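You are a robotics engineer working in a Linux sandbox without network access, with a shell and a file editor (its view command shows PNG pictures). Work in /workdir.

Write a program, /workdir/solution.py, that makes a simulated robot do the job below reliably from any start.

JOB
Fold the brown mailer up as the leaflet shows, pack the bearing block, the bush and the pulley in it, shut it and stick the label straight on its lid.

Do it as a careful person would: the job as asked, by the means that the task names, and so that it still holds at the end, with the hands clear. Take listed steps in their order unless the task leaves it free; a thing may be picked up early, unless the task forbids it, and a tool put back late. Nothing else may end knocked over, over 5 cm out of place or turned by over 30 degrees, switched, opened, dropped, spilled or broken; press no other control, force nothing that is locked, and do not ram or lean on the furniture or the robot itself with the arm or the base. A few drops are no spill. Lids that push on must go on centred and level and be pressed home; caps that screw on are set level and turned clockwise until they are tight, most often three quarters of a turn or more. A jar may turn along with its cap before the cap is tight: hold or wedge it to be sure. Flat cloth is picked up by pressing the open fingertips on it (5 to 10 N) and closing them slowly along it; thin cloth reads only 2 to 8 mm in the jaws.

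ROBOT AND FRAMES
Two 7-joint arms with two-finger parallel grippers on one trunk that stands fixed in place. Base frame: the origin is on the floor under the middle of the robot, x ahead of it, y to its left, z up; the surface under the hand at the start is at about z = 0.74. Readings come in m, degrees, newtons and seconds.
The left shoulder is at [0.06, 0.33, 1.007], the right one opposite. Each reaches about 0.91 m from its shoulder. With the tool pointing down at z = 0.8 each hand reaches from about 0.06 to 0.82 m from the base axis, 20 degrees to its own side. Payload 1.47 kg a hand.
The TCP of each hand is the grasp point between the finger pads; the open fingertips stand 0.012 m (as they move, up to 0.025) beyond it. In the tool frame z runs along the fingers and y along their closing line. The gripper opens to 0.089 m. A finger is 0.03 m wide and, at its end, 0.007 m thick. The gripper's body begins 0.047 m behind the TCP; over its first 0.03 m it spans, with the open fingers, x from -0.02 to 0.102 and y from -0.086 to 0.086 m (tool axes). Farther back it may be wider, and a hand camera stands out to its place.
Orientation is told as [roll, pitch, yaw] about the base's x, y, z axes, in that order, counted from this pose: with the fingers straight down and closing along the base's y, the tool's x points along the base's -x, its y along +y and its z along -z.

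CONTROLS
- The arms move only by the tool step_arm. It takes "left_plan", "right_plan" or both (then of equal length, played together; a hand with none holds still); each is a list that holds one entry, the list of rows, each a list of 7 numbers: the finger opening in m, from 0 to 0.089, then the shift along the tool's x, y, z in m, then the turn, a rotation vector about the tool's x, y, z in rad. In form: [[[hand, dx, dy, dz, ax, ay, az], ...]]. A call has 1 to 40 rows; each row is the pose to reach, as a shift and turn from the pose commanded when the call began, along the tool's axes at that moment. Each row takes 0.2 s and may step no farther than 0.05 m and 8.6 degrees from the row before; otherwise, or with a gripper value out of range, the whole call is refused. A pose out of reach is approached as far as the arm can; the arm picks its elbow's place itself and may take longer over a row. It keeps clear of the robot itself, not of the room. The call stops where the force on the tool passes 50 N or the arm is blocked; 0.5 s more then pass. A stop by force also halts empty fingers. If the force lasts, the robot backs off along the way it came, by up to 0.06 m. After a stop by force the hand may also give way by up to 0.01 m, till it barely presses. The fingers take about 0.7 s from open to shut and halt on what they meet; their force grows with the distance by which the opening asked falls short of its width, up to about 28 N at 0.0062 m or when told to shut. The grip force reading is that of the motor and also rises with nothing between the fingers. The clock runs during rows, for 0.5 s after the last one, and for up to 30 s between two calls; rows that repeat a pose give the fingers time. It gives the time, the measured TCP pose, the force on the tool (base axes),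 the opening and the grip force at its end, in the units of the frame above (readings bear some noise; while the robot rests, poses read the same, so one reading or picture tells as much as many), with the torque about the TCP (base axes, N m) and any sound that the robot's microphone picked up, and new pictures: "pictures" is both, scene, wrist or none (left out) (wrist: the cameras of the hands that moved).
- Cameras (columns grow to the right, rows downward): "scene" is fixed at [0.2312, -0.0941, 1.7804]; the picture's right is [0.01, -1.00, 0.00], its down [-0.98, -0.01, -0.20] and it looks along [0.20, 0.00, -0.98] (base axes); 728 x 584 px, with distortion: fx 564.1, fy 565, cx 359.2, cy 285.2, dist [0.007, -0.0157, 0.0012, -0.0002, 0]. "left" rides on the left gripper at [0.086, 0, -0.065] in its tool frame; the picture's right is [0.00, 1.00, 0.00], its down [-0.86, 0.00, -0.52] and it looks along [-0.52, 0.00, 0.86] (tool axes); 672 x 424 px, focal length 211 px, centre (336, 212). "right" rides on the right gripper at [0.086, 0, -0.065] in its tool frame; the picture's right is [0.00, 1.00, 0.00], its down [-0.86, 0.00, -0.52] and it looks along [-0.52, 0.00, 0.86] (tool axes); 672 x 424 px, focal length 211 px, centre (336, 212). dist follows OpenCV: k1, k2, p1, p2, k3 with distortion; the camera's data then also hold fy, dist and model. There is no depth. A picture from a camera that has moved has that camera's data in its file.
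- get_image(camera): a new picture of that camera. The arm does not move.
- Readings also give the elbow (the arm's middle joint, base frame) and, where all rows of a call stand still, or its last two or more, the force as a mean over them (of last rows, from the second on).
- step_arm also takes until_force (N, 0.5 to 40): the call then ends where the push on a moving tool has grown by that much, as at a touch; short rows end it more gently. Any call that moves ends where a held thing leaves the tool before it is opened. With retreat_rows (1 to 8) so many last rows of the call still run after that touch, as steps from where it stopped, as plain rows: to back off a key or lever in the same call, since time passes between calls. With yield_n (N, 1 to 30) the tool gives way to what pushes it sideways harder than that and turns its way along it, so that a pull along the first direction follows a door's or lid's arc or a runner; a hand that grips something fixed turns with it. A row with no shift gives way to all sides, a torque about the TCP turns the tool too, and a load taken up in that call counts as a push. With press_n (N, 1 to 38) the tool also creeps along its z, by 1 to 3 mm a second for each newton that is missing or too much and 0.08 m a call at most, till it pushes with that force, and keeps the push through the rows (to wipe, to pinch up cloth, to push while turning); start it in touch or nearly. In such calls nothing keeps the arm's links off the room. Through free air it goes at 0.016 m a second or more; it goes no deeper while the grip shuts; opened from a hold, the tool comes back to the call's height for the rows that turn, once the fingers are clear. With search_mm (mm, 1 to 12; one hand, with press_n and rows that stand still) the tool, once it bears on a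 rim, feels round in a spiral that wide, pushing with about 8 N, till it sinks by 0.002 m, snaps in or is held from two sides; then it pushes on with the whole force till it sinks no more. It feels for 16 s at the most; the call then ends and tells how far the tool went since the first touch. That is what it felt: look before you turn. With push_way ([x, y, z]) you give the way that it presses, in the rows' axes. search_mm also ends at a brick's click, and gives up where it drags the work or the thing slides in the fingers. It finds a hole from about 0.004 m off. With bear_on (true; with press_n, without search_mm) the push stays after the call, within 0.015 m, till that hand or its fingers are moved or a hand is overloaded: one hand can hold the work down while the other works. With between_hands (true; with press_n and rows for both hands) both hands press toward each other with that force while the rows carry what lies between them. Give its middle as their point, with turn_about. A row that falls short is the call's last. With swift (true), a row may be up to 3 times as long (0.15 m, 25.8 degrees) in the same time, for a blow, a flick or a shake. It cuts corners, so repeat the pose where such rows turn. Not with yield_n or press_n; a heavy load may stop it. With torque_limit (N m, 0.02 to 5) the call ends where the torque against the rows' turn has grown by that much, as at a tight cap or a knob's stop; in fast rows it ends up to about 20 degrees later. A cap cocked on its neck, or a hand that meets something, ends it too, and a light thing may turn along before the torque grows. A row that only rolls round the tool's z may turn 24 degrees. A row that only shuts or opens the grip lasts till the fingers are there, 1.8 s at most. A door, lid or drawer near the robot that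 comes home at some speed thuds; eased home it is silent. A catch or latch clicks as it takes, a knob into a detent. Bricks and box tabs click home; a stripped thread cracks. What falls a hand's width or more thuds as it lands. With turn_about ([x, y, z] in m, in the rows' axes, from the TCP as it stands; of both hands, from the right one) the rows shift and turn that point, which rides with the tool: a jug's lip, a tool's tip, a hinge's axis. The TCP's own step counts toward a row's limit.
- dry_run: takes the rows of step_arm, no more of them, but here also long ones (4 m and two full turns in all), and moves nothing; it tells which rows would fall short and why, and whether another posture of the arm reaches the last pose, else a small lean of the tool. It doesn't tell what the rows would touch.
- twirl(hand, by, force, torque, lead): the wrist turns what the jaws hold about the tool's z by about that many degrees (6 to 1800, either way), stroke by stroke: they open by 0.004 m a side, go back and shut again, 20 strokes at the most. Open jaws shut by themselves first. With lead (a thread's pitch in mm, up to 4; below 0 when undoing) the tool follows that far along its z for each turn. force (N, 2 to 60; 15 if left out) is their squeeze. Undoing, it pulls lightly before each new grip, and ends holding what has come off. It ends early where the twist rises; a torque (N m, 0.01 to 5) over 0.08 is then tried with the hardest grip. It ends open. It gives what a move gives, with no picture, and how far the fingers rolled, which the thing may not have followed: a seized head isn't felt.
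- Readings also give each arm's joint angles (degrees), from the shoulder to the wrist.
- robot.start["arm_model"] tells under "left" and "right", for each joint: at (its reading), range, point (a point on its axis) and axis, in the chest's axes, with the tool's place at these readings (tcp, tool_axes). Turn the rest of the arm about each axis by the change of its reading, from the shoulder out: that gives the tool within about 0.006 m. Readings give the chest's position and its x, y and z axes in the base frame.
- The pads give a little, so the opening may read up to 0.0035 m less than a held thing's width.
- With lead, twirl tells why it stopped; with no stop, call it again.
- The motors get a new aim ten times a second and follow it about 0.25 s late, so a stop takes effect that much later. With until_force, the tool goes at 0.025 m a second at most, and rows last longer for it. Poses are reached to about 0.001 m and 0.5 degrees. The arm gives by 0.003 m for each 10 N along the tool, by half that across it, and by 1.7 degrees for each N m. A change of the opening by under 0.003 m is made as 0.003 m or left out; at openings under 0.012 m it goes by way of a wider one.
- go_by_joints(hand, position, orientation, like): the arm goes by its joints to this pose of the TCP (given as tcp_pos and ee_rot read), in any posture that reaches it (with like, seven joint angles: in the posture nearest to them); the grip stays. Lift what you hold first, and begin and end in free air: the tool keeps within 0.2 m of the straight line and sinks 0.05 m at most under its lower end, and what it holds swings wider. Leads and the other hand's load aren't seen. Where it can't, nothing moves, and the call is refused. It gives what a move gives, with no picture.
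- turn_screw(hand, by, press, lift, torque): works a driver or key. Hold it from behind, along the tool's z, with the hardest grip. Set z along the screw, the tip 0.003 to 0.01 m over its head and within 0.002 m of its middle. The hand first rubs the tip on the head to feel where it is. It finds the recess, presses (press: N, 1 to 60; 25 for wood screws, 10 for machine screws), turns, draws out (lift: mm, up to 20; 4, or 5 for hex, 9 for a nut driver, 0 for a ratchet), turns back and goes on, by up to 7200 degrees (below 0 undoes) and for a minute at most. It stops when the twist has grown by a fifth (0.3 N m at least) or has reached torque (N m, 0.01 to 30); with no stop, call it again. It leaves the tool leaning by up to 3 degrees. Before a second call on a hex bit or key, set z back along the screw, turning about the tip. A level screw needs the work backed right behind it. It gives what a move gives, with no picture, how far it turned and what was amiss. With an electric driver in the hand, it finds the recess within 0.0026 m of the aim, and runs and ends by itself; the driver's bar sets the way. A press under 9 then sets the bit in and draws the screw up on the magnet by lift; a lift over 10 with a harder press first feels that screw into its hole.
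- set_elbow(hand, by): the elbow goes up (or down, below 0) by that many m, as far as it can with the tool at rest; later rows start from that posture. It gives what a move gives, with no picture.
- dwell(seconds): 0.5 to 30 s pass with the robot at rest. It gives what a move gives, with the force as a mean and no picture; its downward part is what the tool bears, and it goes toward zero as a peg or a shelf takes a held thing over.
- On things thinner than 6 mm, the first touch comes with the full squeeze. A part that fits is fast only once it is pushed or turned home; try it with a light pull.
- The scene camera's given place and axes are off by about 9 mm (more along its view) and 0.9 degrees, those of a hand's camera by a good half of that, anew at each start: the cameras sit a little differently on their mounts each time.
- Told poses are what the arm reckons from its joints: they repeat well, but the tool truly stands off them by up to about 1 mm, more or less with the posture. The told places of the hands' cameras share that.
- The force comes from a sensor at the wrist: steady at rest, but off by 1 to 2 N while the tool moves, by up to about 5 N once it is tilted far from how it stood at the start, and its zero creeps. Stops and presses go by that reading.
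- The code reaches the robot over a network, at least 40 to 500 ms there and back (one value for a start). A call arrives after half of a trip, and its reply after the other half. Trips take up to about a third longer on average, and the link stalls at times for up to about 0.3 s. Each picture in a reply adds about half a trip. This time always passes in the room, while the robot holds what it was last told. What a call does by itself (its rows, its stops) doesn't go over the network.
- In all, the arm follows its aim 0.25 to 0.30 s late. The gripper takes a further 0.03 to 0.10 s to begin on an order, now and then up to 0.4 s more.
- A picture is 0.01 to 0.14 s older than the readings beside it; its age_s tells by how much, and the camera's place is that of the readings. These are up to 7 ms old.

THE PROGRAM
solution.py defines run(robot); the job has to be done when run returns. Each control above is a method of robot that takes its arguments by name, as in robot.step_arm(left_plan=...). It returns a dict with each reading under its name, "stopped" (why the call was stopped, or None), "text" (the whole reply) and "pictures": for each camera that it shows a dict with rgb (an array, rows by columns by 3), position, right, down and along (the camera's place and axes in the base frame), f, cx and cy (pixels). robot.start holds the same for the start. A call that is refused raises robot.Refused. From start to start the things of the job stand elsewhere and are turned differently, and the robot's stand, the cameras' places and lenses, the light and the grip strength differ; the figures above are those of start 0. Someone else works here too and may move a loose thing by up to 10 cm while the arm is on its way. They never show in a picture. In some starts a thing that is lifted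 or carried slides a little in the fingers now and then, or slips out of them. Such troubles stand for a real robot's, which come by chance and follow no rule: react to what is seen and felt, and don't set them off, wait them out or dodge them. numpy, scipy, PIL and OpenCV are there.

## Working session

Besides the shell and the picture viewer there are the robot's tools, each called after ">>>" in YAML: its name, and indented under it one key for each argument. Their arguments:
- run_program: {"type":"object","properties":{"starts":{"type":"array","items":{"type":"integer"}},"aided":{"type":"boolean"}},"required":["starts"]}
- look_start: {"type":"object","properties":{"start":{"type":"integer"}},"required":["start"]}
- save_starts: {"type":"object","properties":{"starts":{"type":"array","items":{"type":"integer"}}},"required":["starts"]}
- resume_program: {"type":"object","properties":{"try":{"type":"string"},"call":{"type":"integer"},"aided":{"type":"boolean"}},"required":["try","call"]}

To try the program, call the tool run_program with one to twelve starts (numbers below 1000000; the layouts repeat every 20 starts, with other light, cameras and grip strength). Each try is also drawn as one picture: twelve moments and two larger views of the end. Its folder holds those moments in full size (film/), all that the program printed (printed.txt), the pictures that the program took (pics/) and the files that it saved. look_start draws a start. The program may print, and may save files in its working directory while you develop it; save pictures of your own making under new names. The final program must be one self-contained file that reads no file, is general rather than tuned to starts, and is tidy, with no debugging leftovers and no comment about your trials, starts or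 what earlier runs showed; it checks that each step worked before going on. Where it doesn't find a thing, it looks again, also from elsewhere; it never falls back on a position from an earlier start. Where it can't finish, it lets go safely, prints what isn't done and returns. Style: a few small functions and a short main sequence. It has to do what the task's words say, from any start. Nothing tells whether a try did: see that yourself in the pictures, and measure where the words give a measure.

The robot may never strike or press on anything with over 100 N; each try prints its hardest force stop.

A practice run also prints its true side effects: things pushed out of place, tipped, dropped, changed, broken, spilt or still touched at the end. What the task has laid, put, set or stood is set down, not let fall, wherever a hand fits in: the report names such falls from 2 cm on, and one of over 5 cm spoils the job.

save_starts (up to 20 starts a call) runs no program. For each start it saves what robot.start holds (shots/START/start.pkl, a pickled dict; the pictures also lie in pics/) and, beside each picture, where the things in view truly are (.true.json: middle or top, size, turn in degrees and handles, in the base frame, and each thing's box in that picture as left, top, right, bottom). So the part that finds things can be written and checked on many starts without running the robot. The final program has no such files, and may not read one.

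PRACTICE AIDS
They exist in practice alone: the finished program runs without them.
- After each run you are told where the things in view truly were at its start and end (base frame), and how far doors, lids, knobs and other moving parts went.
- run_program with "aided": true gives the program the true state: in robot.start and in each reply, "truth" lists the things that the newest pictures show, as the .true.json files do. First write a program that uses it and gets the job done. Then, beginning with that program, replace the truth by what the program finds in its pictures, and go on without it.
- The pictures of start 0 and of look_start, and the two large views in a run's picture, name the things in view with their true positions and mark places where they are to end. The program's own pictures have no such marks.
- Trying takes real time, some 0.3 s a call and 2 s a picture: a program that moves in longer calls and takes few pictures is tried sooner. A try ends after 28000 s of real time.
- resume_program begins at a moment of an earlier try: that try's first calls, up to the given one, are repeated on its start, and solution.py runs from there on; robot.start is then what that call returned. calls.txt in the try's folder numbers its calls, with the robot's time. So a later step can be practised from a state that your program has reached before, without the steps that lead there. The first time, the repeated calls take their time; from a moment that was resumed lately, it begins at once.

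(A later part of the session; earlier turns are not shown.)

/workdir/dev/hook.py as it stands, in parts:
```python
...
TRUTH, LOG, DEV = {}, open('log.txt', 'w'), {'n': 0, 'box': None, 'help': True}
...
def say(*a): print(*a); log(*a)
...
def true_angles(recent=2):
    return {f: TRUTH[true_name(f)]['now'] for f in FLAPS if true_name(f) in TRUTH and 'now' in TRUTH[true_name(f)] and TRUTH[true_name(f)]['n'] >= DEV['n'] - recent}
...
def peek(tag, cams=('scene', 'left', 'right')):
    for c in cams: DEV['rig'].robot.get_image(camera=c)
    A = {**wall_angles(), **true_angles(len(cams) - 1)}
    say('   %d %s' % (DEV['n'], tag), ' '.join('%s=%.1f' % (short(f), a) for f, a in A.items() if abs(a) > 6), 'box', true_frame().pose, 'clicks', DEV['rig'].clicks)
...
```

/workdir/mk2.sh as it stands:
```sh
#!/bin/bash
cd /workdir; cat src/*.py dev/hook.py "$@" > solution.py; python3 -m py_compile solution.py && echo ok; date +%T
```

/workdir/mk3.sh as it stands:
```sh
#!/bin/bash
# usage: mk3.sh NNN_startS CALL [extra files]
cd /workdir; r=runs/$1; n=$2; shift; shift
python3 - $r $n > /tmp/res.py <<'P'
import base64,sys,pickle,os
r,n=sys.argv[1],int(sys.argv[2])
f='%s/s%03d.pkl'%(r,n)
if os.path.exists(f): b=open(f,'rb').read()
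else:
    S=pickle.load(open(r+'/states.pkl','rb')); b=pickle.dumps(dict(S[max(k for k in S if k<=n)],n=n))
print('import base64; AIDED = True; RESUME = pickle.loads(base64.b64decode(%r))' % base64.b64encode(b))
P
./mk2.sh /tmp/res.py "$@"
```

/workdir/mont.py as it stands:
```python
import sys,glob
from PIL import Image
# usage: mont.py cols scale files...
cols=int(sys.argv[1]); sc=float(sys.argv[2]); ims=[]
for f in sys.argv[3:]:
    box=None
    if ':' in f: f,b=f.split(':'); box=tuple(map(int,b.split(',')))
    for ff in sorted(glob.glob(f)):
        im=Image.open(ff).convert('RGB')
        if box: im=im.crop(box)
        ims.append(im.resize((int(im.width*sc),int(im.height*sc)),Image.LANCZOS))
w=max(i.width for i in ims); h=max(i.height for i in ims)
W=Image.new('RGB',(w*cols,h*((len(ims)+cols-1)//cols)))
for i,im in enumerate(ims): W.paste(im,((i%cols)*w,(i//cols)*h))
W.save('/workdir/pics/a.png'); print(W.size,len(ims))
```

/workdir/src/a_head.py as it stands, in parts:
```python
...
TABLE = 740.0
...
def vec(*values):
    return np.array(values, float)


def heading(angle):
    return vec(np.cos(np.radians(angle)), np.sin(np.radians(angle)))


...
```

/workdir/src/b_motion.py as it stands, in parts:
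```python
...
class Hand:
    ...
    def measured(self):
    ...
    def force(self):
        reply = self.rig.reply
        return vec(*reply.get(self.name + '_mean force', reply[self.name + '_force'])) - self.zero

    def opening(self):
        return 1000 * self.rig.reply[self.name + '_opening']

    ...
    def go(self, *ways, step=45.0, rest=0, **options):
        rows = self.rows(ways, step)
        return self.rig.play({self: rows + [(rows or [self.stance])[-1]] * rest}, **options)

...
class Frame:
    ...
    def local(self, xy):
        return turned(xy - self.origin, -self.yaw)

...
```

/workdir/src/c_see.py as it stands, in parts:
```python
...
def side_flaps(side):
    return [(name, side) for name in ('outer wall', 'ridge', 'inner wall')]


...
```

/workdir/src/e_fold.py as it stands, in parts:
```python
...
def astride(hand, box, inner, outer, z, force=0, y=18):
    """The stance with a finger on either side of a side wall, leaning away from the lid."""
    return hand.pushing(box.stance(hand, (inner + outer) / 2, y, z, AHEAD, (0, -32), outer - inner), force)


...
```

>>> resume_program:
  try: "099_start27"
  call: 124
  aided: true

```text
start 27: the program ran to its end; ended at 918 s after 272 calls; force stops 0; side effects: none; picture: runs/101_start27/film.png
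truly, at the start (base frame, m): brown mailer middle [0.413, 0.144, 0.741], turned -58.0 degrees; bearing block middle [0.47, 0.55, 0.748], turned -89.0 degrees; brown mailer inside top [0.416, 0.146, 0.743], turned -58.0 degrees; bush middle [0.34, 0.58, 0.748], turned -97.0 degrees; pulley middle [0.451, 0.467, 0.748], turned 1.0 degrees; label middle [0.407, -0.296, 0.815], turned -68.0 degrees; brown mailer right outer wall middle [0.482, 0.033, 0.741], turned to -0.0 degrees (shut 90.0, open 0.0); brown mailer right wall top middle [0.5, 0.004, 0.741], turned to 0.0 degrees (shut 90.0, open 0.0); brown mailer right front ear middle [0.404, -0.002, 0.741], turned to -0.0 degrees (shut 90.0, open 0.0); brown mailer right inner wall middle [0.518, -0.025, 0.741], turned to 0.0 degrees (shut 90.0, open 0.0); brown mailer right back ear middle [0.547, 0.087, 0.741], turned to 0.0 degrees (shut 90.0, open 0.0); brown mailer front wall middle [0.34, 0.098, 0.741], turned to 0.0 degrees (shut 90.0, open 0.0); brown mailer back wall middle [0.485, 0.189, 0.741], turned to -0.0 degrees (shut 90.0, open 0.0); brown mailer right lid wing middle [0.615, 0.14, 0.741], turned to 0.0 degrees (shut 90.0, open 0.0); brown mailer left inner wall middle [0.307, 0.313, 0.741], turned to 0.0 degrees (shut 90.0, open 0.0); brown mailer lid middle [0.557, 0.233, 0.741], turned to -0.0 degrees (shut 90.0, open 0.0)
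truly, at the end (base frame, m): brown mailer middle [0.432, 0.129, 0.741], turned 101.0 degrees; bearing block middle [0.47, 0.55, 0.748], turned -89.0 degrees; brown mailer inside top [0.428, 0.128, 0.743], turned 101.0 degrees; bush middle [0.34, 0.58, 0.748], turned -97.0 degrees; pulley middle [0.451, 0.467, 0.748], turned 1.0 degrees; label middle [0.407, -0.296, 0.815], turned -68.0 degrees; brown mailer left lid wing middle [0.385, 0.007, 0.856], turned to -1.2 degrees (shut 90.0, open 0.0); brown mailer right wall top middle [0.405, 0.264, 0.794], turned to 40.7 degrees (shut 90.0, open 0.0); brown mailer right inner wall middle [0.411, 0.234, 0.805], turned to 73.9 degrees (shut 90.0, open 0.0); brown mailer right front ear middle [0.448, 0.231, 0.775], turned to 84.6 degrees (shut 90.0, open 0.0); brown mailer right lid wing middle [0.342, 0.223, 0.856], turned to -0.9 degrees (shut 90.0, open 0.0); brown mailer left inner wall middle [0.472, -0.066, 0.742], turned to 0.2 degrees (shut 90.0, open 0.0); brown mailer left back ear middle [0.417, 0.019, 0.774], turned to 65.9 degrees (shut 90.0, open 0.0); brown mailer left front ear middle [0.489, 0.034, 0.775], turned to 66.7 degrees (shut 90.0, open 0.0); brown mailer left wall top middle [0.465, -0.032, 0.742], turned to -0.1 degrees (shut 90.0, open 0.0); brown mailer right outer wall middle [0.409, 0.245, 0.766], turned to 51.5 degrees (shut 90.0, open 0.0)
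truly, parts that move: brown mailer right outer wall turns from 90 (shut) to 0 (open) degrees: -0 at the start, -0 to 90.4 on the way, 51.5 at the end; brown mailer right wall top turns from 90 (shut) to 0 (open) degrees: 0 at the start, 0 to 76.4 on the way, 40.7 at the end; brown mailer right front ear turns from 90 (shut) to 0 (open) degrees: -0 at the start, -0 to 90.1 on the way, 84.6 at the end; brown mailer right inner wall turns from 90 (shut) to 0 (open) degrees: 0 at the start, 0 to 136.8 on the way, 73.9 at the end; brown mailer right back ear turns from 90 (shut) to 0 (open) degrees: 0 at the start, 0 to 90.1 on the way, 85.8 at the end; brown mailer front wall turns from 90 (shut) to 0 (open) degrees: 0 at the start, 0 to 84 on the way, 81 at the end; brown mailer back wall turns from 90 (shut) to 0 (open) degrees: -0 at the start, -0 to 85.9 on the way, 85.2 at the end; brown mailer right lid wing turns from 90 (shut) to 0 (open) degrees: 0 at the start, -1.4 to 1.3 on the way, -0.9 at the end
   152 drawn z 48.6 F [-0.3 -0.  14. ] fw=90.6 bw=92.4 feR=84.6 feL=89.4 beR=82.6 beL=89.4 owL=88.4 rL=9.9 iwL=121.8 box [465.  123.   91.1] clicks 0
lock a side wall: the tabs did not click
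   203 drawn z 50.1 F [ 0.6  0.2 15.7] fw=91.7 bw=93.2 feR=83.7 feL=89.3 beR=82.2 beL=89.3 owL=85.5 rL=44.4 iwL=92.4 box [459.  122.   93.4] clicks 0
lock a side wall: the tabs did not click
   254 drawn z 50.0 F [ 0.3 -0.  15.6] fw=92.9 bw=92.1 feR=78.2 feL=89.3 beR=77.0 beL=89.3 owL=85.6 rL=47.0 iwL=90.9 box [457. 122.  94.] clicks 0
lock a side wall: the tabs did not click
   306 drawn z 47.9 F [ 0.2 -0.2 13.2] fw=91.0 bw=92.0 feR=68.4 feL=89.3 beR=68.2 beL=89.3 owL=85.2 rL=46.6 iwL=90.3 box [452.  124.   95.7] clicks 0
lock a side wall: the tabs did not click
347 t=805 LOOK confirm<hold [0.62] BAD at [445. 127.  98.] tilt 0 err [ 0.1 -3.8  1. ] fw=88/84 bw=84/86 feR=55/67 feL=74/85 beR=67/66 beL=87/86 owL=52/-99 rL=34/-99 iwL=74/-99
   360 drawn z 45.9 F [ 0.7  0.1 10.1] fw=91.0 bw=91.4 feR=66.2 feL=89.3 beR=64.2 beL=89.3 owL=85.2 rL=47.5 iwL=89.3 box [445.  125.   98.6] clicks 0
lock a side wall: the tabs did not click
could not lock a side wall
steps sidwall@124 end@396
label [-411.4  109.5] yaw 10 [0.815, 0.816]
```

```bash
cd /workdir && sed -n '/152 drawn/,+14p' runs/101_start27/log.txt | cut -c1-200; echo; grep -A12 "draw_walls" runs/095_start28/log.txt | cut -c1-200 | head -40
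```

```text
   152 drawn z 48.6 F [-0.3 -0.  14. ] fw=90.6 bw=92.4 feR=84.6 feL=89.4 beR=82.6 beL=89.4 owL=88.4 rL=9.9 iwL=121.8 box [465.  123.   91.1] clicks 0
153 t=338 seat_side<close_side l tip [88.2 16.8] 28.0 err [-1.3 -1.2  2.1] F [-1.1 -1.3] 6.1 op 26.3 q3 -3 q7 9 
154 t=341 seat_side<close_side l tip [85.9 14.1] 18.0 err [ -1.8 -10.8  14.8] F [ 0.8 -1.2] 31.9 op 39.6 q3 -3 q7 9 
155 t=343 seat_side<close_side l tip [86.5 18.1] 25.7 err [-0.   0.1 -0.2] F [-0.2  0.8] -0.2 op 29.5 q3 -2 q7 9 
156 t=344 seat_side<close_side l tip [94.6 18.4] 25.5 err [-0.4  0.4  0.5] F [-1.5 -0. ] 0.1 op 16.9 q3 -3 q7 8 
157 t=346 seat_side<close_side l tip [95.6 17.5] 24.2 err [ 0.6 -0.5  0.2] F [1.8 0.1] 0.8 op 10.8 q3 -3 q7 8 
158 t=350 seat_side<close_side l tip [95.7 15.3] 18.4 err [-1.3 -9.3 13.6] F [ 1.2 -0. ] 28.0 op 10.8 q3 -3 q7 8 
159 t=355 seat_side<close_side l tip [95.6 15.2] 18.1 err [-1.4 -9.3 13.1] F [1.6 0.1] 26.5 op 10.8 q3 -3 q7 8 
160 t=357 seat_side<close_side l tip [95.  18.2] 25.2 err [-0.   0.2  0.3] F [-1.3  0.2] 0.3 op 18.0 q3 -3 q7 8 
161 t=358 seat_side<close_side l tip [95.5 18.1] 24.4 err [0.5 0.1 0.5] F [0.2 0.1] 0.7 op 10.8 q3 -3 q7 8 
162 t=362 seat_side<close_side l tip [95.5 15.5] 18.1 err [-1.5 -9.2 13.3] F [1.  0.4] 28.4 op 11.2 q3 -3 q7 8 
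163 t=367 seat_side<close_side l tip [95.4 15.3] 17.7 err [-1.6 -9.3 12.7] F [ 0.8 -0.3] 26.2 op 11.2 q3 -3 q7 8 
164 t=369 seat_side<close_side l tip [95.  17.9] 25.2 err [-0.  -0.1  0.3] F [-1.5  0.4] 0.4 op 16.6 q3 -2 q7 8 
165 t=371 seat_side<close_side l tip [96.  17.7] 24.8 err [ 1.  -0.3  0.8] F [ 1.8 -0.5] 1.1 op 9.7 q3 -3 q7 9 
166 t=374 seat_side<close_side l tip [95.9 15.4] 18.5 err [-1.1 -9.2 13.7] F [1.4 0.6] 28.7 op 10.1 q3 -2 q7 8 

169 t=369 back_off<draw_walls r tip [54.4  0.3] 100.2 err [-0.4  0.   0.2] F [0.1 0.2] 0.2 op 20.4 q3 41 q7 30 
170 t=373 draw_walls<close_side r tip [102.4   0.1] 72.1 err [-0.6  0.1  0.1] F [0.  0.6] 0.4 op 71.6 q3 37 q7 126 
171 t=375 draw_walls<close_side r tip [103.9   0.8] 54.4 err [-0.3 -1.6  3.5] F [-0.1  0.4] 6.7 op 67.2 q3 36 q7 127 
172 t=394 draw_walls<close_side r tip [100.4   0.9] 43.1 err [-0.3 -4.5  8.4] F [ 2.4 -1.4] 14.5 op 16.8 q3 35 q7 129 
173 t=397 seat_side<close_side l tip [88.5 16.9] 28.1 err [-1.  -1.1  2.1] F [ 0.6 -2.7] 3.2 op 26.0 q3 20 q7 27 
174 t=400 seat_side<close_side l tip [86.2 14. ] 17.7 err [ -3.9 -11.   16.6] F [ 2.  -1.9] 31.0 op 40.0 q3 19 q7 28 
175 t=402 seat_side<close_side l tip [87.6 19. ] 25.2 err [ 1.1  1.  -0.8] F [3.7 0.7] -0.6 op 28.1 q3 19 q7 28 
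176 t=404 seat_side<close_side l tip [94.8 18.5] 24.6 err [-0.2  0.5 -0.3] F [-0.2  1.1] -0.4 op 17.3 q3 19 q7 27 
177 t=405 seat_side<close_side l tip [96.3 18. ] 24.1 err [1.3 0.  0.1] F [3.3 1.5] 0.7 op 10.8 q3 19 q7 27 
178 t=410 seat_side<close_side l tip [96.4 15.7] 18.0 err [-2.9 -9.  15.2] F [3.3 0.7] 29.4 op 10.3 q3 19 q7 27 
179 t=415 seat_side<close_side l tip [96.3 15.7] 17.9 err [-3.  -8.9 14.8] F [2.8 0.3] 27.5 op 10.3 q3 19 q7 27 
180 t=417 seat_side<close_side l tip [94.8 18.6] 24.7 err [-0.2  0.6 -0.3] F [-0.1  1.1] -0.5 op 18.0 q3 19 q7 26 
181 t=418 seat_side<close_side l tip [96.2 18.3] 24.1 err [1.2 0.3 0.1] F [3.1 1.2] 1.1 op 10.8 q3 19 q7 27 
182 t=423 seat_side<close_side l tip [96.3 15.8] 17.6 err [-3.1 -8.9 14.8] F [1.7 0.5] 28.8 op 11.2 q3 19 q7 26 
183 t=428 seat_side<close_side l tip [96.2 15.8] 17.7 err [-3.1 -8.8 14.6] F [1.8 0.4] 27.4 op 11.2 q3 18 q7 27 
184 t=430 seat_side<close_side l tip [94.7 18.4] 24.8 err [-0.3  0.4 -0.1] F [0.1 0.9] -0.3 op 18.0 q3 19 q7 26 
```

```bash
cd /workdir && for s in 22 28 29; do echo == $s; grep -E "seat_side|=====" runs/095_start$s/log.txt | sed -n '/lock a side/,/pack/p' | cut -c1-175 | awk '/=====/{print; next} {l[NR]=$0; if ($0 ~ /click/) {print l[NR-3]; print l[NR-2]; print l[NR-1]; print $0}}' | head -24; done
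cat > dev/x13.py <<'E'
def experiment(rig, box, parts, label, edge):
    hand, holder = rig.left, rig.right
    def work(*ways, step=6):
        hand.go(*[astride(hand, box, *way) for way in ways], step=step, rest=2)
        peek('%s z %.1f op %.1f F %s' % (ways[-1], hand.measured()[2] - TABLE, hand.opening(), hand.force()))
    work((64, 101, 30, 0, 12), (70, 101, 19), (78, 101, 18))
    work((78, 101, 13, 15))
    work((68, 105, 10, 22), (66, 105, 9, 25))
    work((67, 103, 14), (72, 101, 18))
    pinch = 90.5, 99.5
    work((86, 104, 17))
    work((*pinch, 16))
    work((*pinch, 12, 8), (*pinch, 10, 24), step=1.5)
E
./mk3.sh 101_start27 152 dev/x13.py
```

```text
== 22
===== lock a side wall 139
===== lock a side wall 243
266 t=634 seat_side<close_side r tip [86.3 17.9] 25.4 err [-0.2 -0.1 -0.5] F [-0.9  0.5] 0.0 op 28.7 q3 11 q7 27 
267 t=636 seat_side<close_side r tip [94.8 18.3] 24.9 err [-0.2  0.3 -0.1] F [-1.3  0.6] -0.1 op 17.8 q3 11 q7 26 
268 t=637 seat_side<close_side r tip [94.1 18. ] 23.8 err [-0.9 -0.  -0.1] F [-2.2 -0.6] -0.1 op 9.5 q3 11 q7 27 
269 t=642 seat_side<close_side r tip [94.3 16. ] 17.4 err [-5.8 -9.2 16.1] F [-3.7 -1.7] 27.8 op 9.5 q3 10 q7 26 heard: click, click
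===== pack the bearing block 277
== 28
===== lock a side wall 149
196 t=469 seat_side<close_side l tip [94.1 18.7] 25.0 err [-0.9  0.7  0. ] F [0.4 0.5] 0.0 op 18.4 q3 18 q7 26 
197 t=470 seat_side<close_side l tip [96.8 18.1] 25.0 err [1.8 0.1 1. ] F [3.8 1. ] 2.5 op 9.6 q3 18 q7 26 
198 t=474 seat_side<close_side l tip [96.7 15.4] 18.4 err [-2.6 -9.3 15.6] F [2.8 0.8] 29.9 op 9.6 q3 19 q7 27 
199 t=480 seat_side<close_side l tip [96.9 15.5] 17.4 err [-2.4 -9.1 14.3] F [3.3 1.4] 29.6 op 9.6 q3 19 q7 27 heard: click, click
===== lock a side wall 206
229 t=549 seat_side<close_side r tip [86.  17.8] 26.4 err [-0.5 -0.2  0.5] F [0.  0.8] 0.2 op 29.3 q3 28 q7 29 
230 t=551 seat_side<close_side r tip [94.8 18.4] 25.4 err [-0.2  0.4  0.4] F [-0.7  0.5] 0.3 op 17.5 q3 29 q7 29 
231 t=552 seat_side<close_side r tip [95.4 17.8] 24.6 err [ 0.4 -0.2  0.7] F [-0.1  0.2] 1.0 op 9.6 q3 29 q7 29 
232 t=556 seat_side<close_side r tip [95.4 15.7] 16.0 err [-3.4 -9.1 12.8] F [ 0.1 -1.2] 25.7 op 9.6 q3 29 q7 29 heard: click, click
===== pack the bearing block 239
== 29
===== lock a side wall 171
209 t=430 seat_side<close_side l tip [98.  17.9] 24.0 err [ 3.  -0.1  0.1] F [5.3 0.3] 0.9 op 9.9 q3 3 q7 5 
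210 t=434 seat_side<close_side l tip [98.  15.7] 19.4 err [ 2.1 -9.3 14.7] F [5.6 3.6] 33.2 op 9.9 q3 3 q7 5 
211 t=439 seat_side<close_side l tip [97.7 15.2] 18.2 err [ 1.8 -9.7 13.3] F [5.  2.2] 30.0 op 9.9 q3 3 q7 6 
212 t=441 seat_side<close_side l tip [95.1 17.9] 25.1 err [ 0.1 -0.1  0.1] F [0.7 0. ] 0.7 op 19.1 q3 4 q7 5 heard: click, click
===== lock a side wall 222
245 t=514 seat_side<close_side r tip [86.2 18. ] 25.7 err [-0.3 -0.  -0.3] F [ 0.2 -0.1] 0.1 op 29.3 q3 11 q7 37 
246 t=516 seat_side<close_side r tip [95.4 17.9] 24.7 err [ 0.4 -0.1 -0.2] F [-0.1 -0.2] -0.4 op 18.0 q3 11 q7 36 
247 t=517 seat_side<close_side r tip [94.4 18.3] 23.9 err [-0.6  0.3 -0.1] F [-1.8 -0.8] -0.5 op 9.3 q3 11 q7 36 
248 t=522 seat_side<close_side r tip [94.6 16.4] 17.1 err [-7.5 -8.3 17.7] F [-4.9 -2.5] 25.2 op 9.6 q3 10 q7 36 heard: click, click
===== pack the bearing block 255
ok
15:21:49
```

>>> resume_program:
  try: "101_start27"
  call: 152
  aided: true

```text
start 27: the program ran to its end; ended at 355 s after 29 calls; force stops 0; side effects: ship box left front ear is still touched; ship box left back ear is still touched; ship box right side is still touched; ship box right roll is still touched; ship box right inner is still touched; ship box left dust is still touched; picture: runs/102_start27/film.png
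truly, at the start (base frame, m): brown mailer middle [0.413, 0.144, 0.741], turned -58.0 degrees; bearing block middle [0.47, 0.55, 0.748], turned -89.0 degrees; brown mailer inside top [0.416, 0.146, 0.743], turned -58.0 degrees; bush middle [0.34, 0.58, 0.748], turned -97.0 degrees; pulley middle [0.451, 0.467, 0.748], turned 1.0 degrees; label middle [0.407, -0.296, 0.815], turned -68.0 degrees; brown mailer right outer wall middle [0.482, 0.033, 0.741], turned to -0.0 degrees (shut 90.0, open 0.0); brown mailer right wall top middle [0.5, 0.004, 0.741], turned to 0.0 degrees (shut 90.0, open 0.0); brown mailer right front ear middle [0.404, -0.002, 0.741], turned to -0.0 degrees (shut 90.0, open 0.0); brown mailer right inner wall middle [0.518, -0.025, 0.741], turned to 0.0 degrees (shut 90.0, open 0.0); brown mailer right back ear middle [0.547, 0.087, 0.741], turned to 0.0 degrees (shut 90.0, open 0.0); brown mailer front wall middle [0.34, 0.098, 0.741], turned to 0.0 degrees (shut 90.0, open 0.0); brown mailer back wall middle [0.485, 0.189, 0.741], turned to -0.0 degrees (shut 90.0, open 0.0); brown mailer right lid wing middle [0.615, 0.14, 0.741], turned to 0.0 degrees (shut 90.0, open 0.0); brown mailer left inner wall middle [0.307, 0.313, 0.741], turned to 0.0 degrees (shut 90.0, open 0.0); brown mailer lid middle [0.557, 0.233, 0.741], turned to -0.0 degrees (shut 90.0, open 0.0)
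truly, at the end (base frame, m): brown mailer middle [0.462, 0.123, 0.741], turned 92.0 degrees; bearing block middle [0.47, 0.55, 0.748], turned -89.0 degrees; brown mailer inside top [0.458, 0.123, 0.743], turned 92.0 degrees; bush middle [0.34, 0.58, 0.748], turned -97.0 degrees; pulley middle [0.451, 0.467, 0.748], turned 1.0 degrees; label middle [0.407, -0.296, 0.815], turned -68.0 degrees; brown mailer right inner wall middle [0.459, 0.214, 0.776], turned to 109.5 degrees (shut 90.0, open 0.0); brown mailer right outer wall middle [0.459, 0.221, 0.773], turned to 89.9 degrees (shut 90.0, open 0.0); brown mailer right wall top middle [0.459, 0.218, 0.806], turned to 69.1 degrees (shut 90.0, open 0.0); brown mailer right front ear middle [0.489, 0.219, 0.771], turned to 89.5 degrees (shut 90.0, open 0.0); brown mailer right back ear middle [0.43, 0.217, 0.771], turned to 89.5 degrees (shut 90.0, open 0.0); brown mailer left front ear middle [0.495, 0.027, 0.771], turned to 85.1 degrees (shut 90.0, open 0.0); brown mailer left back ear middle [0.436, 0.025, 0.771], turned to 83.9 degrees (shut 90.0, open 0.0); brown mailer left lid wing middle [0.411, 0.011, 0.857], turned to -1.3 degrees (shut 90.0, open 0.0); brown mailer left outer wall middle [0.467, -0.007, 0.742], turned to 0.8 degrees (shut 90.0, open 0.0); brown mailer left wall top middle [0.468, -0.042, 0.742], turned to -0.4 degrees (shut 90.0, open 0.0)
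truly, parts that move: brown mailer right outer wall turns from 90 (shut) to 0 (open) degrees: -0 at the start, -0 to 90.4 on the way, 89.9 at the end; brown mailer right wall top turns from 90 (shut) to 0 (open) degrees: 0 at the start, 0 to 69.7 on the way, 69.1 at the end; brown mailer right front ear turns from 90 (shut) to 0 (open) degrees: -0 at the start, -0 to 90.1 on the way, 89.5 at the end; brown mailer right inner wall turns from 90 (shut) to 0 (open) degrees: 0 at the start, 0 to 136.8 on the way, 109.5 at the end; brown mailer right back ear turns from 90 (shut) to 0 (open) degrees: 0 at the start, 0 to 90.1 on the way, 89.5 at the end; brown mailer front wall turns from 90 (shut) to 0 (open) degrees: 0 at the start, 0 to 91.1 on the way, 91.1 at the end; brown mailer back wall turns from 90 (shut) to 0 (open) degrees: -0 at the start, -0 to 77.2 on the way, 77.1 at the end; brown mailer right lid wing turns from 90 (shut) to 0 (open) degrees: 0 at the start, -1.5 to 1.3 on the way, -1.4 at the end
   156 (78, 101, 18) z 28.0 op 26.3 F [ 1.3 -1.1  6.1] fw=92.7 bw=91.2 feR=83.9 feL=90.1 beR=82.5 beL=90.1 owL=90.4 rL=21.4 iwL=136.2 box [463.  123.   91.7] clicks 0
   160 (78, 101, 13, 15) z 22.2 op 24.1 F [ 0.5  0.7 21.9] fw=92.7 bw=91.7 feR=83.9 feL=90.0 beR=82.5 owL=90.4 rL=29.9 iwL=132.0 box [463.  123.   91.7] clicks 0
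   164 (66, 105, 9, 25) z 17.9 op 40.0 F [ 1.1  0.4 31.2] fw=91.1 bw=91.7 feR=83.9 feL=89.5 beR=82.5 owL=90.0 rL=69.7 iwL=88.3 box [463.  123.   91.7] clicks 0
   169 (72, 101, 18) z 26.1 op 29.5 F [ 0.6  0.2 -0.2] fw=89.7 bw=92.8 feR=84.8 feL=89.5 beR=83.6 owL=89.2 rL=54.1 iwL=103.7 box [462.  123.   91.7] clicks 0
   173 (86, 104, 17) z 24.7 op 18.0 F [ 0.1 -1.8  0.3] fw=90.6 bw=92.8 feR=85.0 feL=89.6 beR=83.8 owL=90.1 rL=52.8 iwL=119.0 box [462.  123.   91.7] clicks 0
   177 (90.5, 99.5, 16) z 24.1 op 11.2 F [-0.4  1.3  1.1] fw=91.5 bw=92.3 feR=85.1 feL=90.1 beR=83.9 beL=90.1 owL=90.4 rL=55.2 iwL=122.1 box [462.  123.   91.7] clicks 0
   181 (90.5, 99.5, 10, 24) z 18.5 op 10.4 F [-2.1  2.4 30. ] fw=91.5 bw=92.3 feR=85.1 feL=89.5 beR=83.9 beL=89.5 owL=89.9 rL=69.1 iwL=109.6 box [462.  123.   91.7] clicks 0
steps  end@181
label [-417.2   67.5] yaw 20 [0.815, 0.816]
```

```bash
cd /workdir && ls runs/102_start27/pics/*png | tr '\n' ' '; python3 - <<'E'
import glob,os
L=sorted(glob.glob('runs/102_start27/pics/*left.png')); R=sorted(glob.glob('runs/102_start27/pics/*right.png'))
os.system('python3 mont.py 2 1.0 %s %s %s %s'%(L[2],R[2],L[-1],R[-1]))
E
```

```text
runs/102_start27/pics/189_right.png runs/102_start27/pics/191_scene.png runs/102_start27/pics/192_left.png runs/102_start27/pics/193_right.png runs/102_start27/pics/195_scene.png runs/102_start27/pics/196_left.png runs/102_start27/pics/197_right.png runs/102_start27/pics/199_scene.png runs/102_start27/pics/200_left.png runs/102_start27/pics/201_right.png runs/102_start27/pics/204_scene.png runs/102_start27/pics/205_left.png runs/102_start27/pics/206_right.png runs/102_start27/pics/208_scene.png runs/102_start27/pics/209_left.png runs/102_start27/pics/210_right.png runs/102_start27/pics/212_scene.png runs/102_start27/pics/213_left.png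 runs/102_start27/pics/214_right.png runs/102_start27/pics/216_scene.png runs/102_start27/pics/217_left.png runs/102_start27/pics/218_right.png (1344, 848) 4
```

View /workdir/pics/a.png

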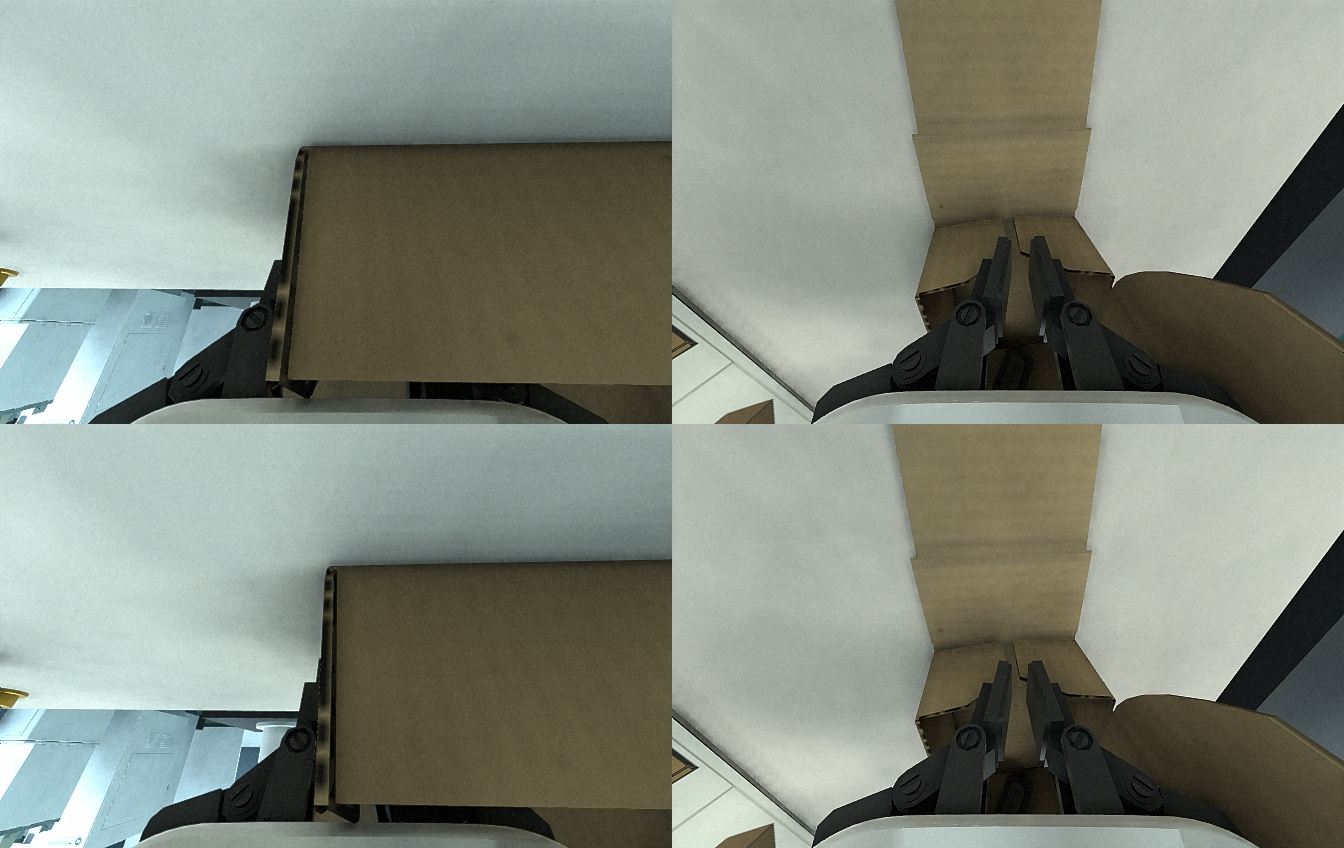

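```bash
cd /workdir && sed -n '/152 drawn/,+32p' runs/101_start27/log.txt | grep seat | awk '{print $1, $6,$7,$8, $(NF-9),$(NF-8),$(NF-7),$(NF-6),$(NF-5),$(NF-4)}' | tail -26
cat >> dev/hook.py <<'E'
def tab(side):
    A = true_angles(); a, b, c = [A.get(f, np.nan) for f in side_flaps(side)]
    p = vec(98.3, 1.5) + 63.1 * heading(a) + 6.9 * heading(a + b) + 64.1 * heading(a + b + c)
    return 'angles %.1f %.1f %.1f tab x %.2f z %.2f' % (a, b, c, *p)
E
cat > dev/x13.py <<'E'
def experiment(rig, box, parts, label, edge):
    hand, holder = rig.left, rig.right
    def work(*ways, step=6):
        hand.go(*[astride(hand, box, *way) for way in ways], step=step, rest=2)
        rig.robot.get_image(camera='scene'); rig.robot.get_image(camera='left'); rig.robot.get_image(camera='right')
        say(DEV['n'], ways[-1], 'x %.1f z %.1f op %.1f grip %.1f F %s' % (box.local(hand.measured()[:2])[0], hand.measured()[2] - TABLE, hand.opening(), rig.reply['left_gripper_force'], hand.force()), tab(-1), rig.clicks)
    work((90.5, 99.5, 10, 24))
    work((92.5, 101.5, 10, 24), step=1)
    work((94.5, 103.5, 10, 24), step=1)
    work((96.5, 105.5, 10, 24), step=1)
    work((98.5, 107.5, 10, 24), step=1)
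    work((90.5, 99.5, 10, 24), step=1)
    work((92.5, 97.5, 10, 24))
    work((95, 95, 10, 24))
E
./mk3.sh 101_start27 158 dev/x13.py
```

```text
154 [85.9 14.1] 18.0 [ 0.8 -1.2] 31.9 op 39.6
155 [86.5 18.1] 25.7 F [-0.2 0.8] -0.2 op 29.5
156 [94.6 18.4] 25.5 [-1.5 -0. ] 0.1 op 16.9
157 [95.6 17.5] 24.2 F [1.8 0.1] 0.8 op 10.8
158 [95.7 15.3] 18.4 1.2 -0. ] 28.0 op 10.8
159 [95.6 15.2] 18.1 F [1.6 0.1] 26.5 op 10.8
160 [95. 18.2] 25.2 F [-1.3 0.2] 0.3 op 18.0
161 [95.5 18.1] 24.4 F [0.2 0.1] 0.7 op 10.8
162 [95.5 15.5] 18.1 F [1. 0.4] 28.4 op 11.2
163 [95.4 15.3] 17.7 [ 0.8 -0.3] 26.2 op 11.2
164 [95. 17.9] 25.2 F [-1.5 0.4] 0.4 op 16.6
165 [96. 17.7] 24.8 [ 1.8 -0.5] 1.1 op 9.7
166 [95.9 15.4] 18.5 F [1.4 0.6] 28.7 op 10.1
167 [95.4 15.7] 18.7 F [1.4 0.8] 29.6 op 10.8
168 [94.8 18.2] 24.9 F [-1.4 0.4] -0.0 op 17.6
169 [95.4 18.2] 23.9 F [0.7 0.3] 0.6 op 10.1
170 [95.6 15.5] 17.8 F [1. 0.3] 28.0 op 10.8
171 [95.2 15.5] 17.7 F [1. 0.5] 26.2 op 11.2
172 [95.7 18.1] 25.0 F [-1.5 0.7] 0.1 op 16.6
173 [95.1 18.2] 24.1 F [-1.3 0.3] 0.5 op 11.5
174 [95.2 15.5] 17.9 F [-0.6 0.5] 28.6 op 11.5
175 [95. 15.5] 17.9 [-1.3 1. ] 26.7 op 11.9
176 [95.1 17.8] 24.8 F [-1.4 0.4] 0.2 op 18.0
177 [95.8 17.7] 24.3 F [-0.3 -0.2] 0.4 op 10.1
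178 [95.9 15.8] 19.1 F [0.4 1.6] 31.4 op 10.1
179 [95.9 15.9] 19.3 [ 0.1 -0.7] 29.2 op 10.1
ok
15:25:59
```

>>> resume_program:
  try: "101_start27"
  call: 158
  aided: true

```text
start 27: the program ran to its end; ended at 367 s after 32 calls; force stops 0; side effects: ship box left front ear is still touched; ship box left back ear is still touched; ship box right side is still touched; ship box right roll is still touched; ship box right inner is still touched; ship box left dust is still touched; picture: runs/103_start27/film.png
truly, at the start (base frame, m): brown mailer middle [0.413, 0.144, 0.741], turned -58.0 degrees; bearing block middle [0.47, 0.55, 0.748], turned -89.0 degrees; brown mailer inside top [0.416, 0.146, 0.743], turned -58.0 degrees; bush middle [0.34, 0.58, 0.748], turned -97.0 degrees; pulley middle [0.451, 0.467, 0.748], turned 1.0 degrees; label middle [0.407, -0.296, 0.815], turned -68.0 degrees; brown mailer right outer wall middle [0.482, 0.033, 0.741], turned to -0.0 degrees (shut 90.0, open 0.0); brown mailer right wall top middle [0.5, 0.004, 0.741], turned to 0.0 degrees (shut 90.0, open 0.0); brown mailer right front ear middle [0.404, -0.002, 0.741], turned to -0.0 degrees (shut 90.0, open 0.0); brown mailer right inner wall middle [0.518, -0.025, 0.741], turned to 0.0 degrees (shut 90.0, open 0.0); brown mailer right back ear middle [0.547, 0.087, 0.741], turned to 0.0 degrees (shut 90.0, open 0.0); brown mailer front wall middle [0.34, 0.098, 0.741], turned to 0.0 degrees (shut 90.0, open 0.0); brown mailer back wall middle [0.485, 0.189, 0.741], turned to -0.0 degrees (shut 90.0, open 0.0); brown mailer right lid wing middle [0.615, 0.14, 0.741], turned to 0.0 degrees (shut 90.0, open 0.0); brown mailer left inner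 wall middle [0.307, 0.313, 0.741], turned to 0.0 degrees (shut 90.0, open 0.0); brown mailer lid middle [0.557, 0.233, 0.741], turned to -0.0 degrees (shut 90.0, open 0.0)
truly, at the end (base frame, m): brown mailer middle [0.462, 0.123, 0.741], turned 92.0 degrees; bearing block middle [0.47, 0.55, 0.748], turned -89.0 degrees; brown mailer inside top [0.458, 0.123, 0.743], turned 92.0 degrees; bush middle [0.34, 0.58, 0.748], turned -97.0 degrees; pulley middle [0.451, 0.467, 0.748], turned 1.0 degrees; label middle [0.407, -0.296, 0.815], turned -68.0 degrees; brown mailer right inner wall middle [0.459, 0.215, 0.776], turned to 111.0 degrees (shut 90.0, open 0.0); brown mailer right outer wall middle [0.459, 0.221, 0.773], turned to 90.0 degrees (shut 90.0, open 0.0); brown mailer right wall top middle [0.459, 0.218, 0.806], turned to 69.1 degrees (shut 90.0, open 0.0); brown mailer right front ear middle [0.489, 0.219, 0.771], turned to 89.5 degrees (shut 90.0, open 0.0); brown mailer right back ear middle [0.43, 0.217, 0.771], turned to 89.5 degrees (shut 90.0, open 0.0); brown mailer left front ear middle [0.495, 0.027, 0.771], turned to 84.3 degrees (shut 90.0, open 0.0); brown mailer left back ear middle [0.436, 0.024, 0.771], turned to 83.1 degrees (shut 90.0, open 0.0); brown mailer left lid wing middle [0.411, 0.011, 0.857], turned to -1.3 degrees (shut 90.0, open 0.0); brown mailer left outer wall middle [0.467, -0.007, 0.742], turned to 0.8 degrees (shut 90.0, open 0.0); brown mailer left wall top middle [0.468, -0.042, 0.742], turned to -0.4 degrees (shut 90.0, open 0.0)
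truly, parts that move: brown mailer right outer wall turns from 90 (shut) to 0 (open) degrees: -0 at the start, -0 to 90.4 on the way, 90 at the end; brown mailer right wall top turns from 90 (shut) to 0 (open) degrees: 0 at the start, 0 to 69.4 on the way, 69.1 at the end; brown mailer right front ear turns from 90 (shut) to 0 (open) degrees: -0 at the start, -0 to 90.1 on the way, 89.5 at the end; brown mailer right inner wall turns from 90 (shut) to 0 (open) degrees: 0 at the start, 0 to 136.8 on the way, 111 at the end; brown mailer right back ear turns from 90 (shut) to 0 (open) degrees: 0 at the start, 0 to 90.1 on the way, 89.5 at the end; brown mailer front wall turns from 90 (shut) to 0 (open) degrees: 0 at the start, 0 to 0 on the way, 0 at the end; brown mailer back wall turns from 90 (shut) to 0 (open) degrees: -0 at the start, -0 to -0 on the way, -0 at the end; brown mailer right lid wing turns from 90 (shut) to 0 (open) degrees: 0 at the start, -1.4 to 0 on the way, -1.4 at the end
162 (90.5, 99.5, 10, 24) x 95.6 z 18.3 op 10.8 grip 3.9 F [ 0.2  1.2 27.6] angles 89.9 69.4 109.1 tab x 90.17 z 2.96 0
166 (92.5, 101.5, 10, 24) x 95.7 z 18.2 op 11.2 grip 4.0 F [ 0.4 -2.1 26.1] angles 89.9 69.4 109.1 tab x 90.17 z 2.96 0
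170 (94.5, 103.5, 10, 24) x 95.6 z 18.2 op 11.2 grip 4.2 F [ 1.4 -3.7 25.4] angles 89.9 69.4 109.1 tab x 90.17 z 2.96 0
174 (96.5, 105.5, 10, 24) x 95.8 z 18.2 op 11.2 grip 4.1 F [ 1.8 -7.1 24.9] angles 89.9 69.4 109.1 tab x 90.17 z 2.96 0
178 (98.5, 107.5, 10, 24) x 96.2 z 18.1 op 10.8 grip 4.6 F [  2.  -10.4  24.3] angles 89.9 69.4 109.2 tab x 90.28 z 2.96 0
182 (90.5, 99.5, 10, 24) x 96.0 z 18.1 op 10.8 grip 3.8 F [ 0.1  1.2 26.6] angles 89.9 69.4 109.3 tab x 90.39 z 2.96 0
186 (92.5, 97.5, 10, 24) x 96.0 z 18.2 op 10.8 grip 12.3 F [-0.6  1.4 29.1] angles 89.9 69.3 109.4 tab x 90.39 z 2.97 0
190 (95, 95, 10, 24) x 96.5 z 18.2 op 9.7 grip 22.7 F [-0.8  2.  29. ] angles 90.0 69.1 110.9 tab x 91.85 z 2.96 0
steps  end@190
label [-417.2   67.5] yaw 20 [0.815, 0.816]
```

```bash
cd /workdir && cat > dev/x13.py <<'E'
def experiment(rig, box, parts, label, edge):
    hand, holder = rig.left, rig.right
    def work(*ways, step=6, show=True):
        hand.go(*[astride(hand, box, *way) for way in ways], step=step, rest=2)
        if show:
            rig.robot.get_image(camera='scene'); rig.robot.get_image(camera='left'); rig.robot.get_image(camera='right')
            say(DEV['n'], ways[-1], 'x %.1f z %.1f op %.1f grip %.1f F %s' % (box.local(hand.measured()[:2])[0], hand.measured()[2] - TABLE, hand.opening(), rig.reply['left_gripper_force'], hand.force()), tab(-1), rig.clicks)
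    for gap in (8, 7, 6, 5, 4, 2, 0):
        pinch = 95 - gap / 2, 95 + gap / 2
        work((86, 104, 17), show=False)
        work((*pinch, 16))
        work((*pinch, 12, 8), (*pinch, 10, 24), step=1.5)
        if rig.clicks: break
E
./mk3.sh 101_start27 158 dev/x13.py
```

```text
ok
15:28:53
```

>>> resume_program:
  try: "101_start27"
  call: 158
  aided: true

```text
start 27: the program ran to its end; ended at 408 s after 63 calls; force stops 0; side effects: ship box left front ear is still touched; ship box left back ear is still touched; ship box right side is still touched; ship box right inner is still touched; ship box left dust is still touched; picture: runs/104_start27/film.png
truly, at the start (base frame, m): brown mailer middle [0.413, 0.144, 0.741], turned -58.0 degrees; bearing block middle [0.47, 0.55, 0.748], turned -89.0 degrees; brown mailer inside top [0.416, 0.146, 0.743], turned -58.0 degrees; bush middle [0.34, 0.58, 0.748], turned -97.0 degrees; pulley middle [0.451, 0.467, 0.748], turned 1.0 degrees; label middle [0.407, -0.296, 0.815], turned -68.0 degrees; brown mailer right outer wall middle [0.482, 0.033, 0.741], turned to -0.0 degrees (shut 90.0, open 0.0); brown mailer right wall top middle [0.5, 0.004, 0.741], turned to 0.0 degrees (shut 90.0, open 0.0); brown mailer right front ear middle [0.404, -0.002, 0.741], turned to -0.0 degrees (shut 90.0, open 0.0); brown mailer right inner wall middle [0.518, -0.025, 0.741], turned to 0.0 degrees (shut 90.0, open 0.0); brown mailer right back ear middle [0.547, 0.087, 0.741], turned to 0.0 degrees (shut 90.0, open 0.0); brown mailer front wall middle [0.34, 0.098, 0.741], turned to 0.0 degrees (shut 90.0, open 0.0); brown mailer back wall middle [0.485, 0.189, 0.741], turned to -0.0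 degrees (shut 90.0, open 0.0); brown mailer right lid wing middle [0.615, 0.14, 0.741], turned to 0.0 degrees (shut 90.0, open 0.0); brown mailer left inner wall middle [0.307, 0.313, 0.741], turned to 0.0 degrees (shut 90.0, open 0.0); brown mailer lid middle [0.557, 0.233, 0.741], turned to -0.0 degrees (shut 90.0, open 0.0)
truly, at the end (base frame, m): brown mailer middle [0.461, 0.122, 0.741], turned 92.0 degrees; bearing block middle [0.47, 0.55, 0.748], turned -89.0 degrees; brown mailer inside top [0.457, 0.122, 0.743], turned 92.0 degrees; bush middle [0.34, 0.58, 0.748], turned -97.0 degrees; pulley middle [0.451, 0.467, 0.748], turned 1.0 degrees; label middle [0.407, -0.296, 0.815], turned -68.0 degrees; brown mailer right inner wall middle [0.458, 0.214, 0.777], turned to 117.3 degrees (shut 90.0, open 0.0); brown mailer right outer wall middle [0.458, 0.22, 0.773], turned to 90.3 degrees (shut 90.0, open 0.0); brown mailer right wall top middle [0.458, 0.217, 0.806], turned to 62.5 degrees (shut 90.0, open 0.0); brown mailer right front ear middle [0.487, 0.218, 0.771], turned to 89.8 degrees (shut 90.0, open 0.0); brown mailer left front ear middle [0.494, 0.027, 0.771], turned to 85.4 degrees (shut 90.0, open 0.0); brown mailer left back ear middle [0.435, 0.024, 0.771], turned to 84.2 degrees (shut 90.0, open 0.0); brown mailer left lid wing middle [0.411, 0.01, 0.857], turned to -1.3 degrees (shut 90.0, open 0.0); brown mailer left outer wall middle [0.466, -0.008, 0.742], turned to 0.7 degrees (shut 90.0, open 0.0); brown mailer right lid wing middle [0.403, 0.23, 0.857], turned to -1.3 degrees (shut 90.0, open 0.0); brown mailer left wall top middle [0.467, -0.042, 0.742], turned to -0.4 degrees (shut 90.0, open 0.0)
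truly, parts that move: brown mailer right outer wall turns from 90 (shut) to 0 (open) degrees: -0 at the start, -0 to 90.4 on the way, 90.3 at the end; brown mailer right wall top turns from 90 (shut) to 0 (open) degrees: 0 at the start, 0 to 69.3 on the way, 62.5 at the end; brown mailer right front ear turns from 90 (shut) to 0 (open) degrees: -0 at the start, -0 to 90 on the way, 89.8 at the end; brown mailer right inner wall turns from 90 (shut) to 0 (open) degrees: 0 at the start, 0 to 119.1 on the way, 117.3 at the end; brown mailer right back ear turns from 90 (shut) to 0 (open) degrees: 0 at the start, 0 to 90 on the way, 89.9 at the end; brown mailer front wall turns from 90 (shut) to 0 (open) degrees: 0 at the start, 0 to 0 on the way, 0 at the end; brown mailer back wall turns from 90 (shut) to 0 (open) degrees: -0 at the start, -0 to -0 on the way, -0 at the end; brown mailer right lid wing turns from 90 (shut) to 0 (open) degrees: 0 at the start, -1.4 to 0 on the way, -1.3 at the end
163 (91.0, 99.0, 16) x 96.0 z 24.3 op 9.7 grip 3.8 F [0.8 1.3 1.1] angles 90.4 60.4 119.1 tab x 91.72 z 3.86 0
167 (91.0, 99.0, 10, 24) x 96.1 z 18.4 op 9.7 grip 4.4 F [-0.3  2.3 28.9] angles 90.0 68.2 111.7 tab x 91.78 z 3.06 0
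172 (91.5, 98.5, 16) x 95.7 z 23.8 op 9.7 grip 4.7 F [0.1 0.7 0.7] angles 90.4 60.7 118.9 tab x 91.82 z 3.83 0
176 (91.5, 98.5, 10, 24) x 95.9 z 18.7 op 9.7 grip 5.2 F [-1.6  2.5 31.4] angles 90.0 68.4 111.6 tab x 91.88 z 3.04 0
181 (92.0, 98.0, 16) x 95.7 z 24.4 op 9.7 grip 8.6 F [1.1 1.6 0.9] angles 90.4 60.9 118.7 tab x 91.81 z 3.81 0
185 (92.0, 98.0, 10, 24) x 95.8 z 19.7 op 9.7 grip 9.2 F [ 0.2  2.1 31.4] angles 90.1 68.0 112.0 tab x 91.90 z 3.07 0
190 (92.5, 97.5, 16) x 95.6 z 23.8 op 9.7 grip 10.0 F [0.6 1.4 0.6] angles 90.4 60.7 118.9 tab x 91.82 z 3.83 0
194 (92.5, 97.5, 10, 24) x 95.6 z 19.5 op 10.1 grip 10.2 F [ 0.2  1.2 32.1] angles 90.1 68.0 112.0 tab x 91.90 z 3.07 0
199 (93.0, 97.0, 16) x 95.3 z 24.2 op 9.7 grip 17.4 F [ 1.2 -0.   0.7] angles 90.4 60.8 118.8 tab x 91.81 z 3.82 0
203 (93.0, 97.0, 10, 24) x 95.5 z 21.1 op 9.7 grip 17.7 F [-1.3  1.7 36.6] angles 90.1 67.5 112.5 tab x 91.92 z 3.13 0
208 (94.0, 96.0, 16) x 95.6 z 24.4 op 9.7 grip 16.7 F [1.7 0.3 2.7] angles 90.4 60.8 118.8 tab x 91.81 z 3.82 0
212 (94.0, 96.0, 10, 24) x 95.5 z 21.1 op 9.7 grip 17.1 F [ 1.3  0.5 36. ] angles 90.1 67.7 112.3 tab x 91.91 z 3.11 0
217 (95.0, 95.0, 16) x 95.4 z 24.2 op 9.4 grip 25.6 F [1.2 0.1 1.4] angles 90.4 60.5 119.1 tab x 91.83 z 3.85 0
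221 (95.0, 95.0, 10, 24) x 95.4 z 22.7 op 9.7 grip 26.0 F [-0.2  1.7 39.2] angles 90.3 62.4 117.3 tab x 91.84 z 3.66 0
steps  end@221
label [-415.5   70.7] yaw 20 [0.815, 0.816]
```

```bash
cd /workdir && cat > dev/x13.py <<'E'
def experiment(rig, box, parts, label, edge):
    hand, holder = rig.left, rig.right
    def work(*ways, step=6, show=True):
        hand.go(*[astride(hand, box, *way) for way in ways], step=step, rest=2)
        if show:
            rig.robot.get_image(camera='left')
            say(DEV['n'], ways[-1], 'x %.1f z %.1f op %.1f grip %.1f F %s' % (box.local(hand.measured()[:2])[0], hand.measured()[2] - TABLE, hand.opening(), rig.reply['left_gripper_force'], hand.force()), tab(-1), rig.clicks)
    def gap(g): return 95 - g / 2, 95 + g / 2
    work((86, 104, 17), show=False)
    work((*gap(10.5), 16))
    work((*gap(10.5), 12, 8), (*gap(10.5), 10, 24), step=1.5)
    work((*gap(4), 10, 24))
    for f in (21, 18, 15, 12, 9, 6, 3):
        work((*gap(4), 10, f), step=0.5)
        if rig.clicks: break
    work((*gap(10), 10, 24), step=1.5)
E
./mk3.sh 101_start27 158 dev/x13.py
```

```text
ok
15:32:23
```

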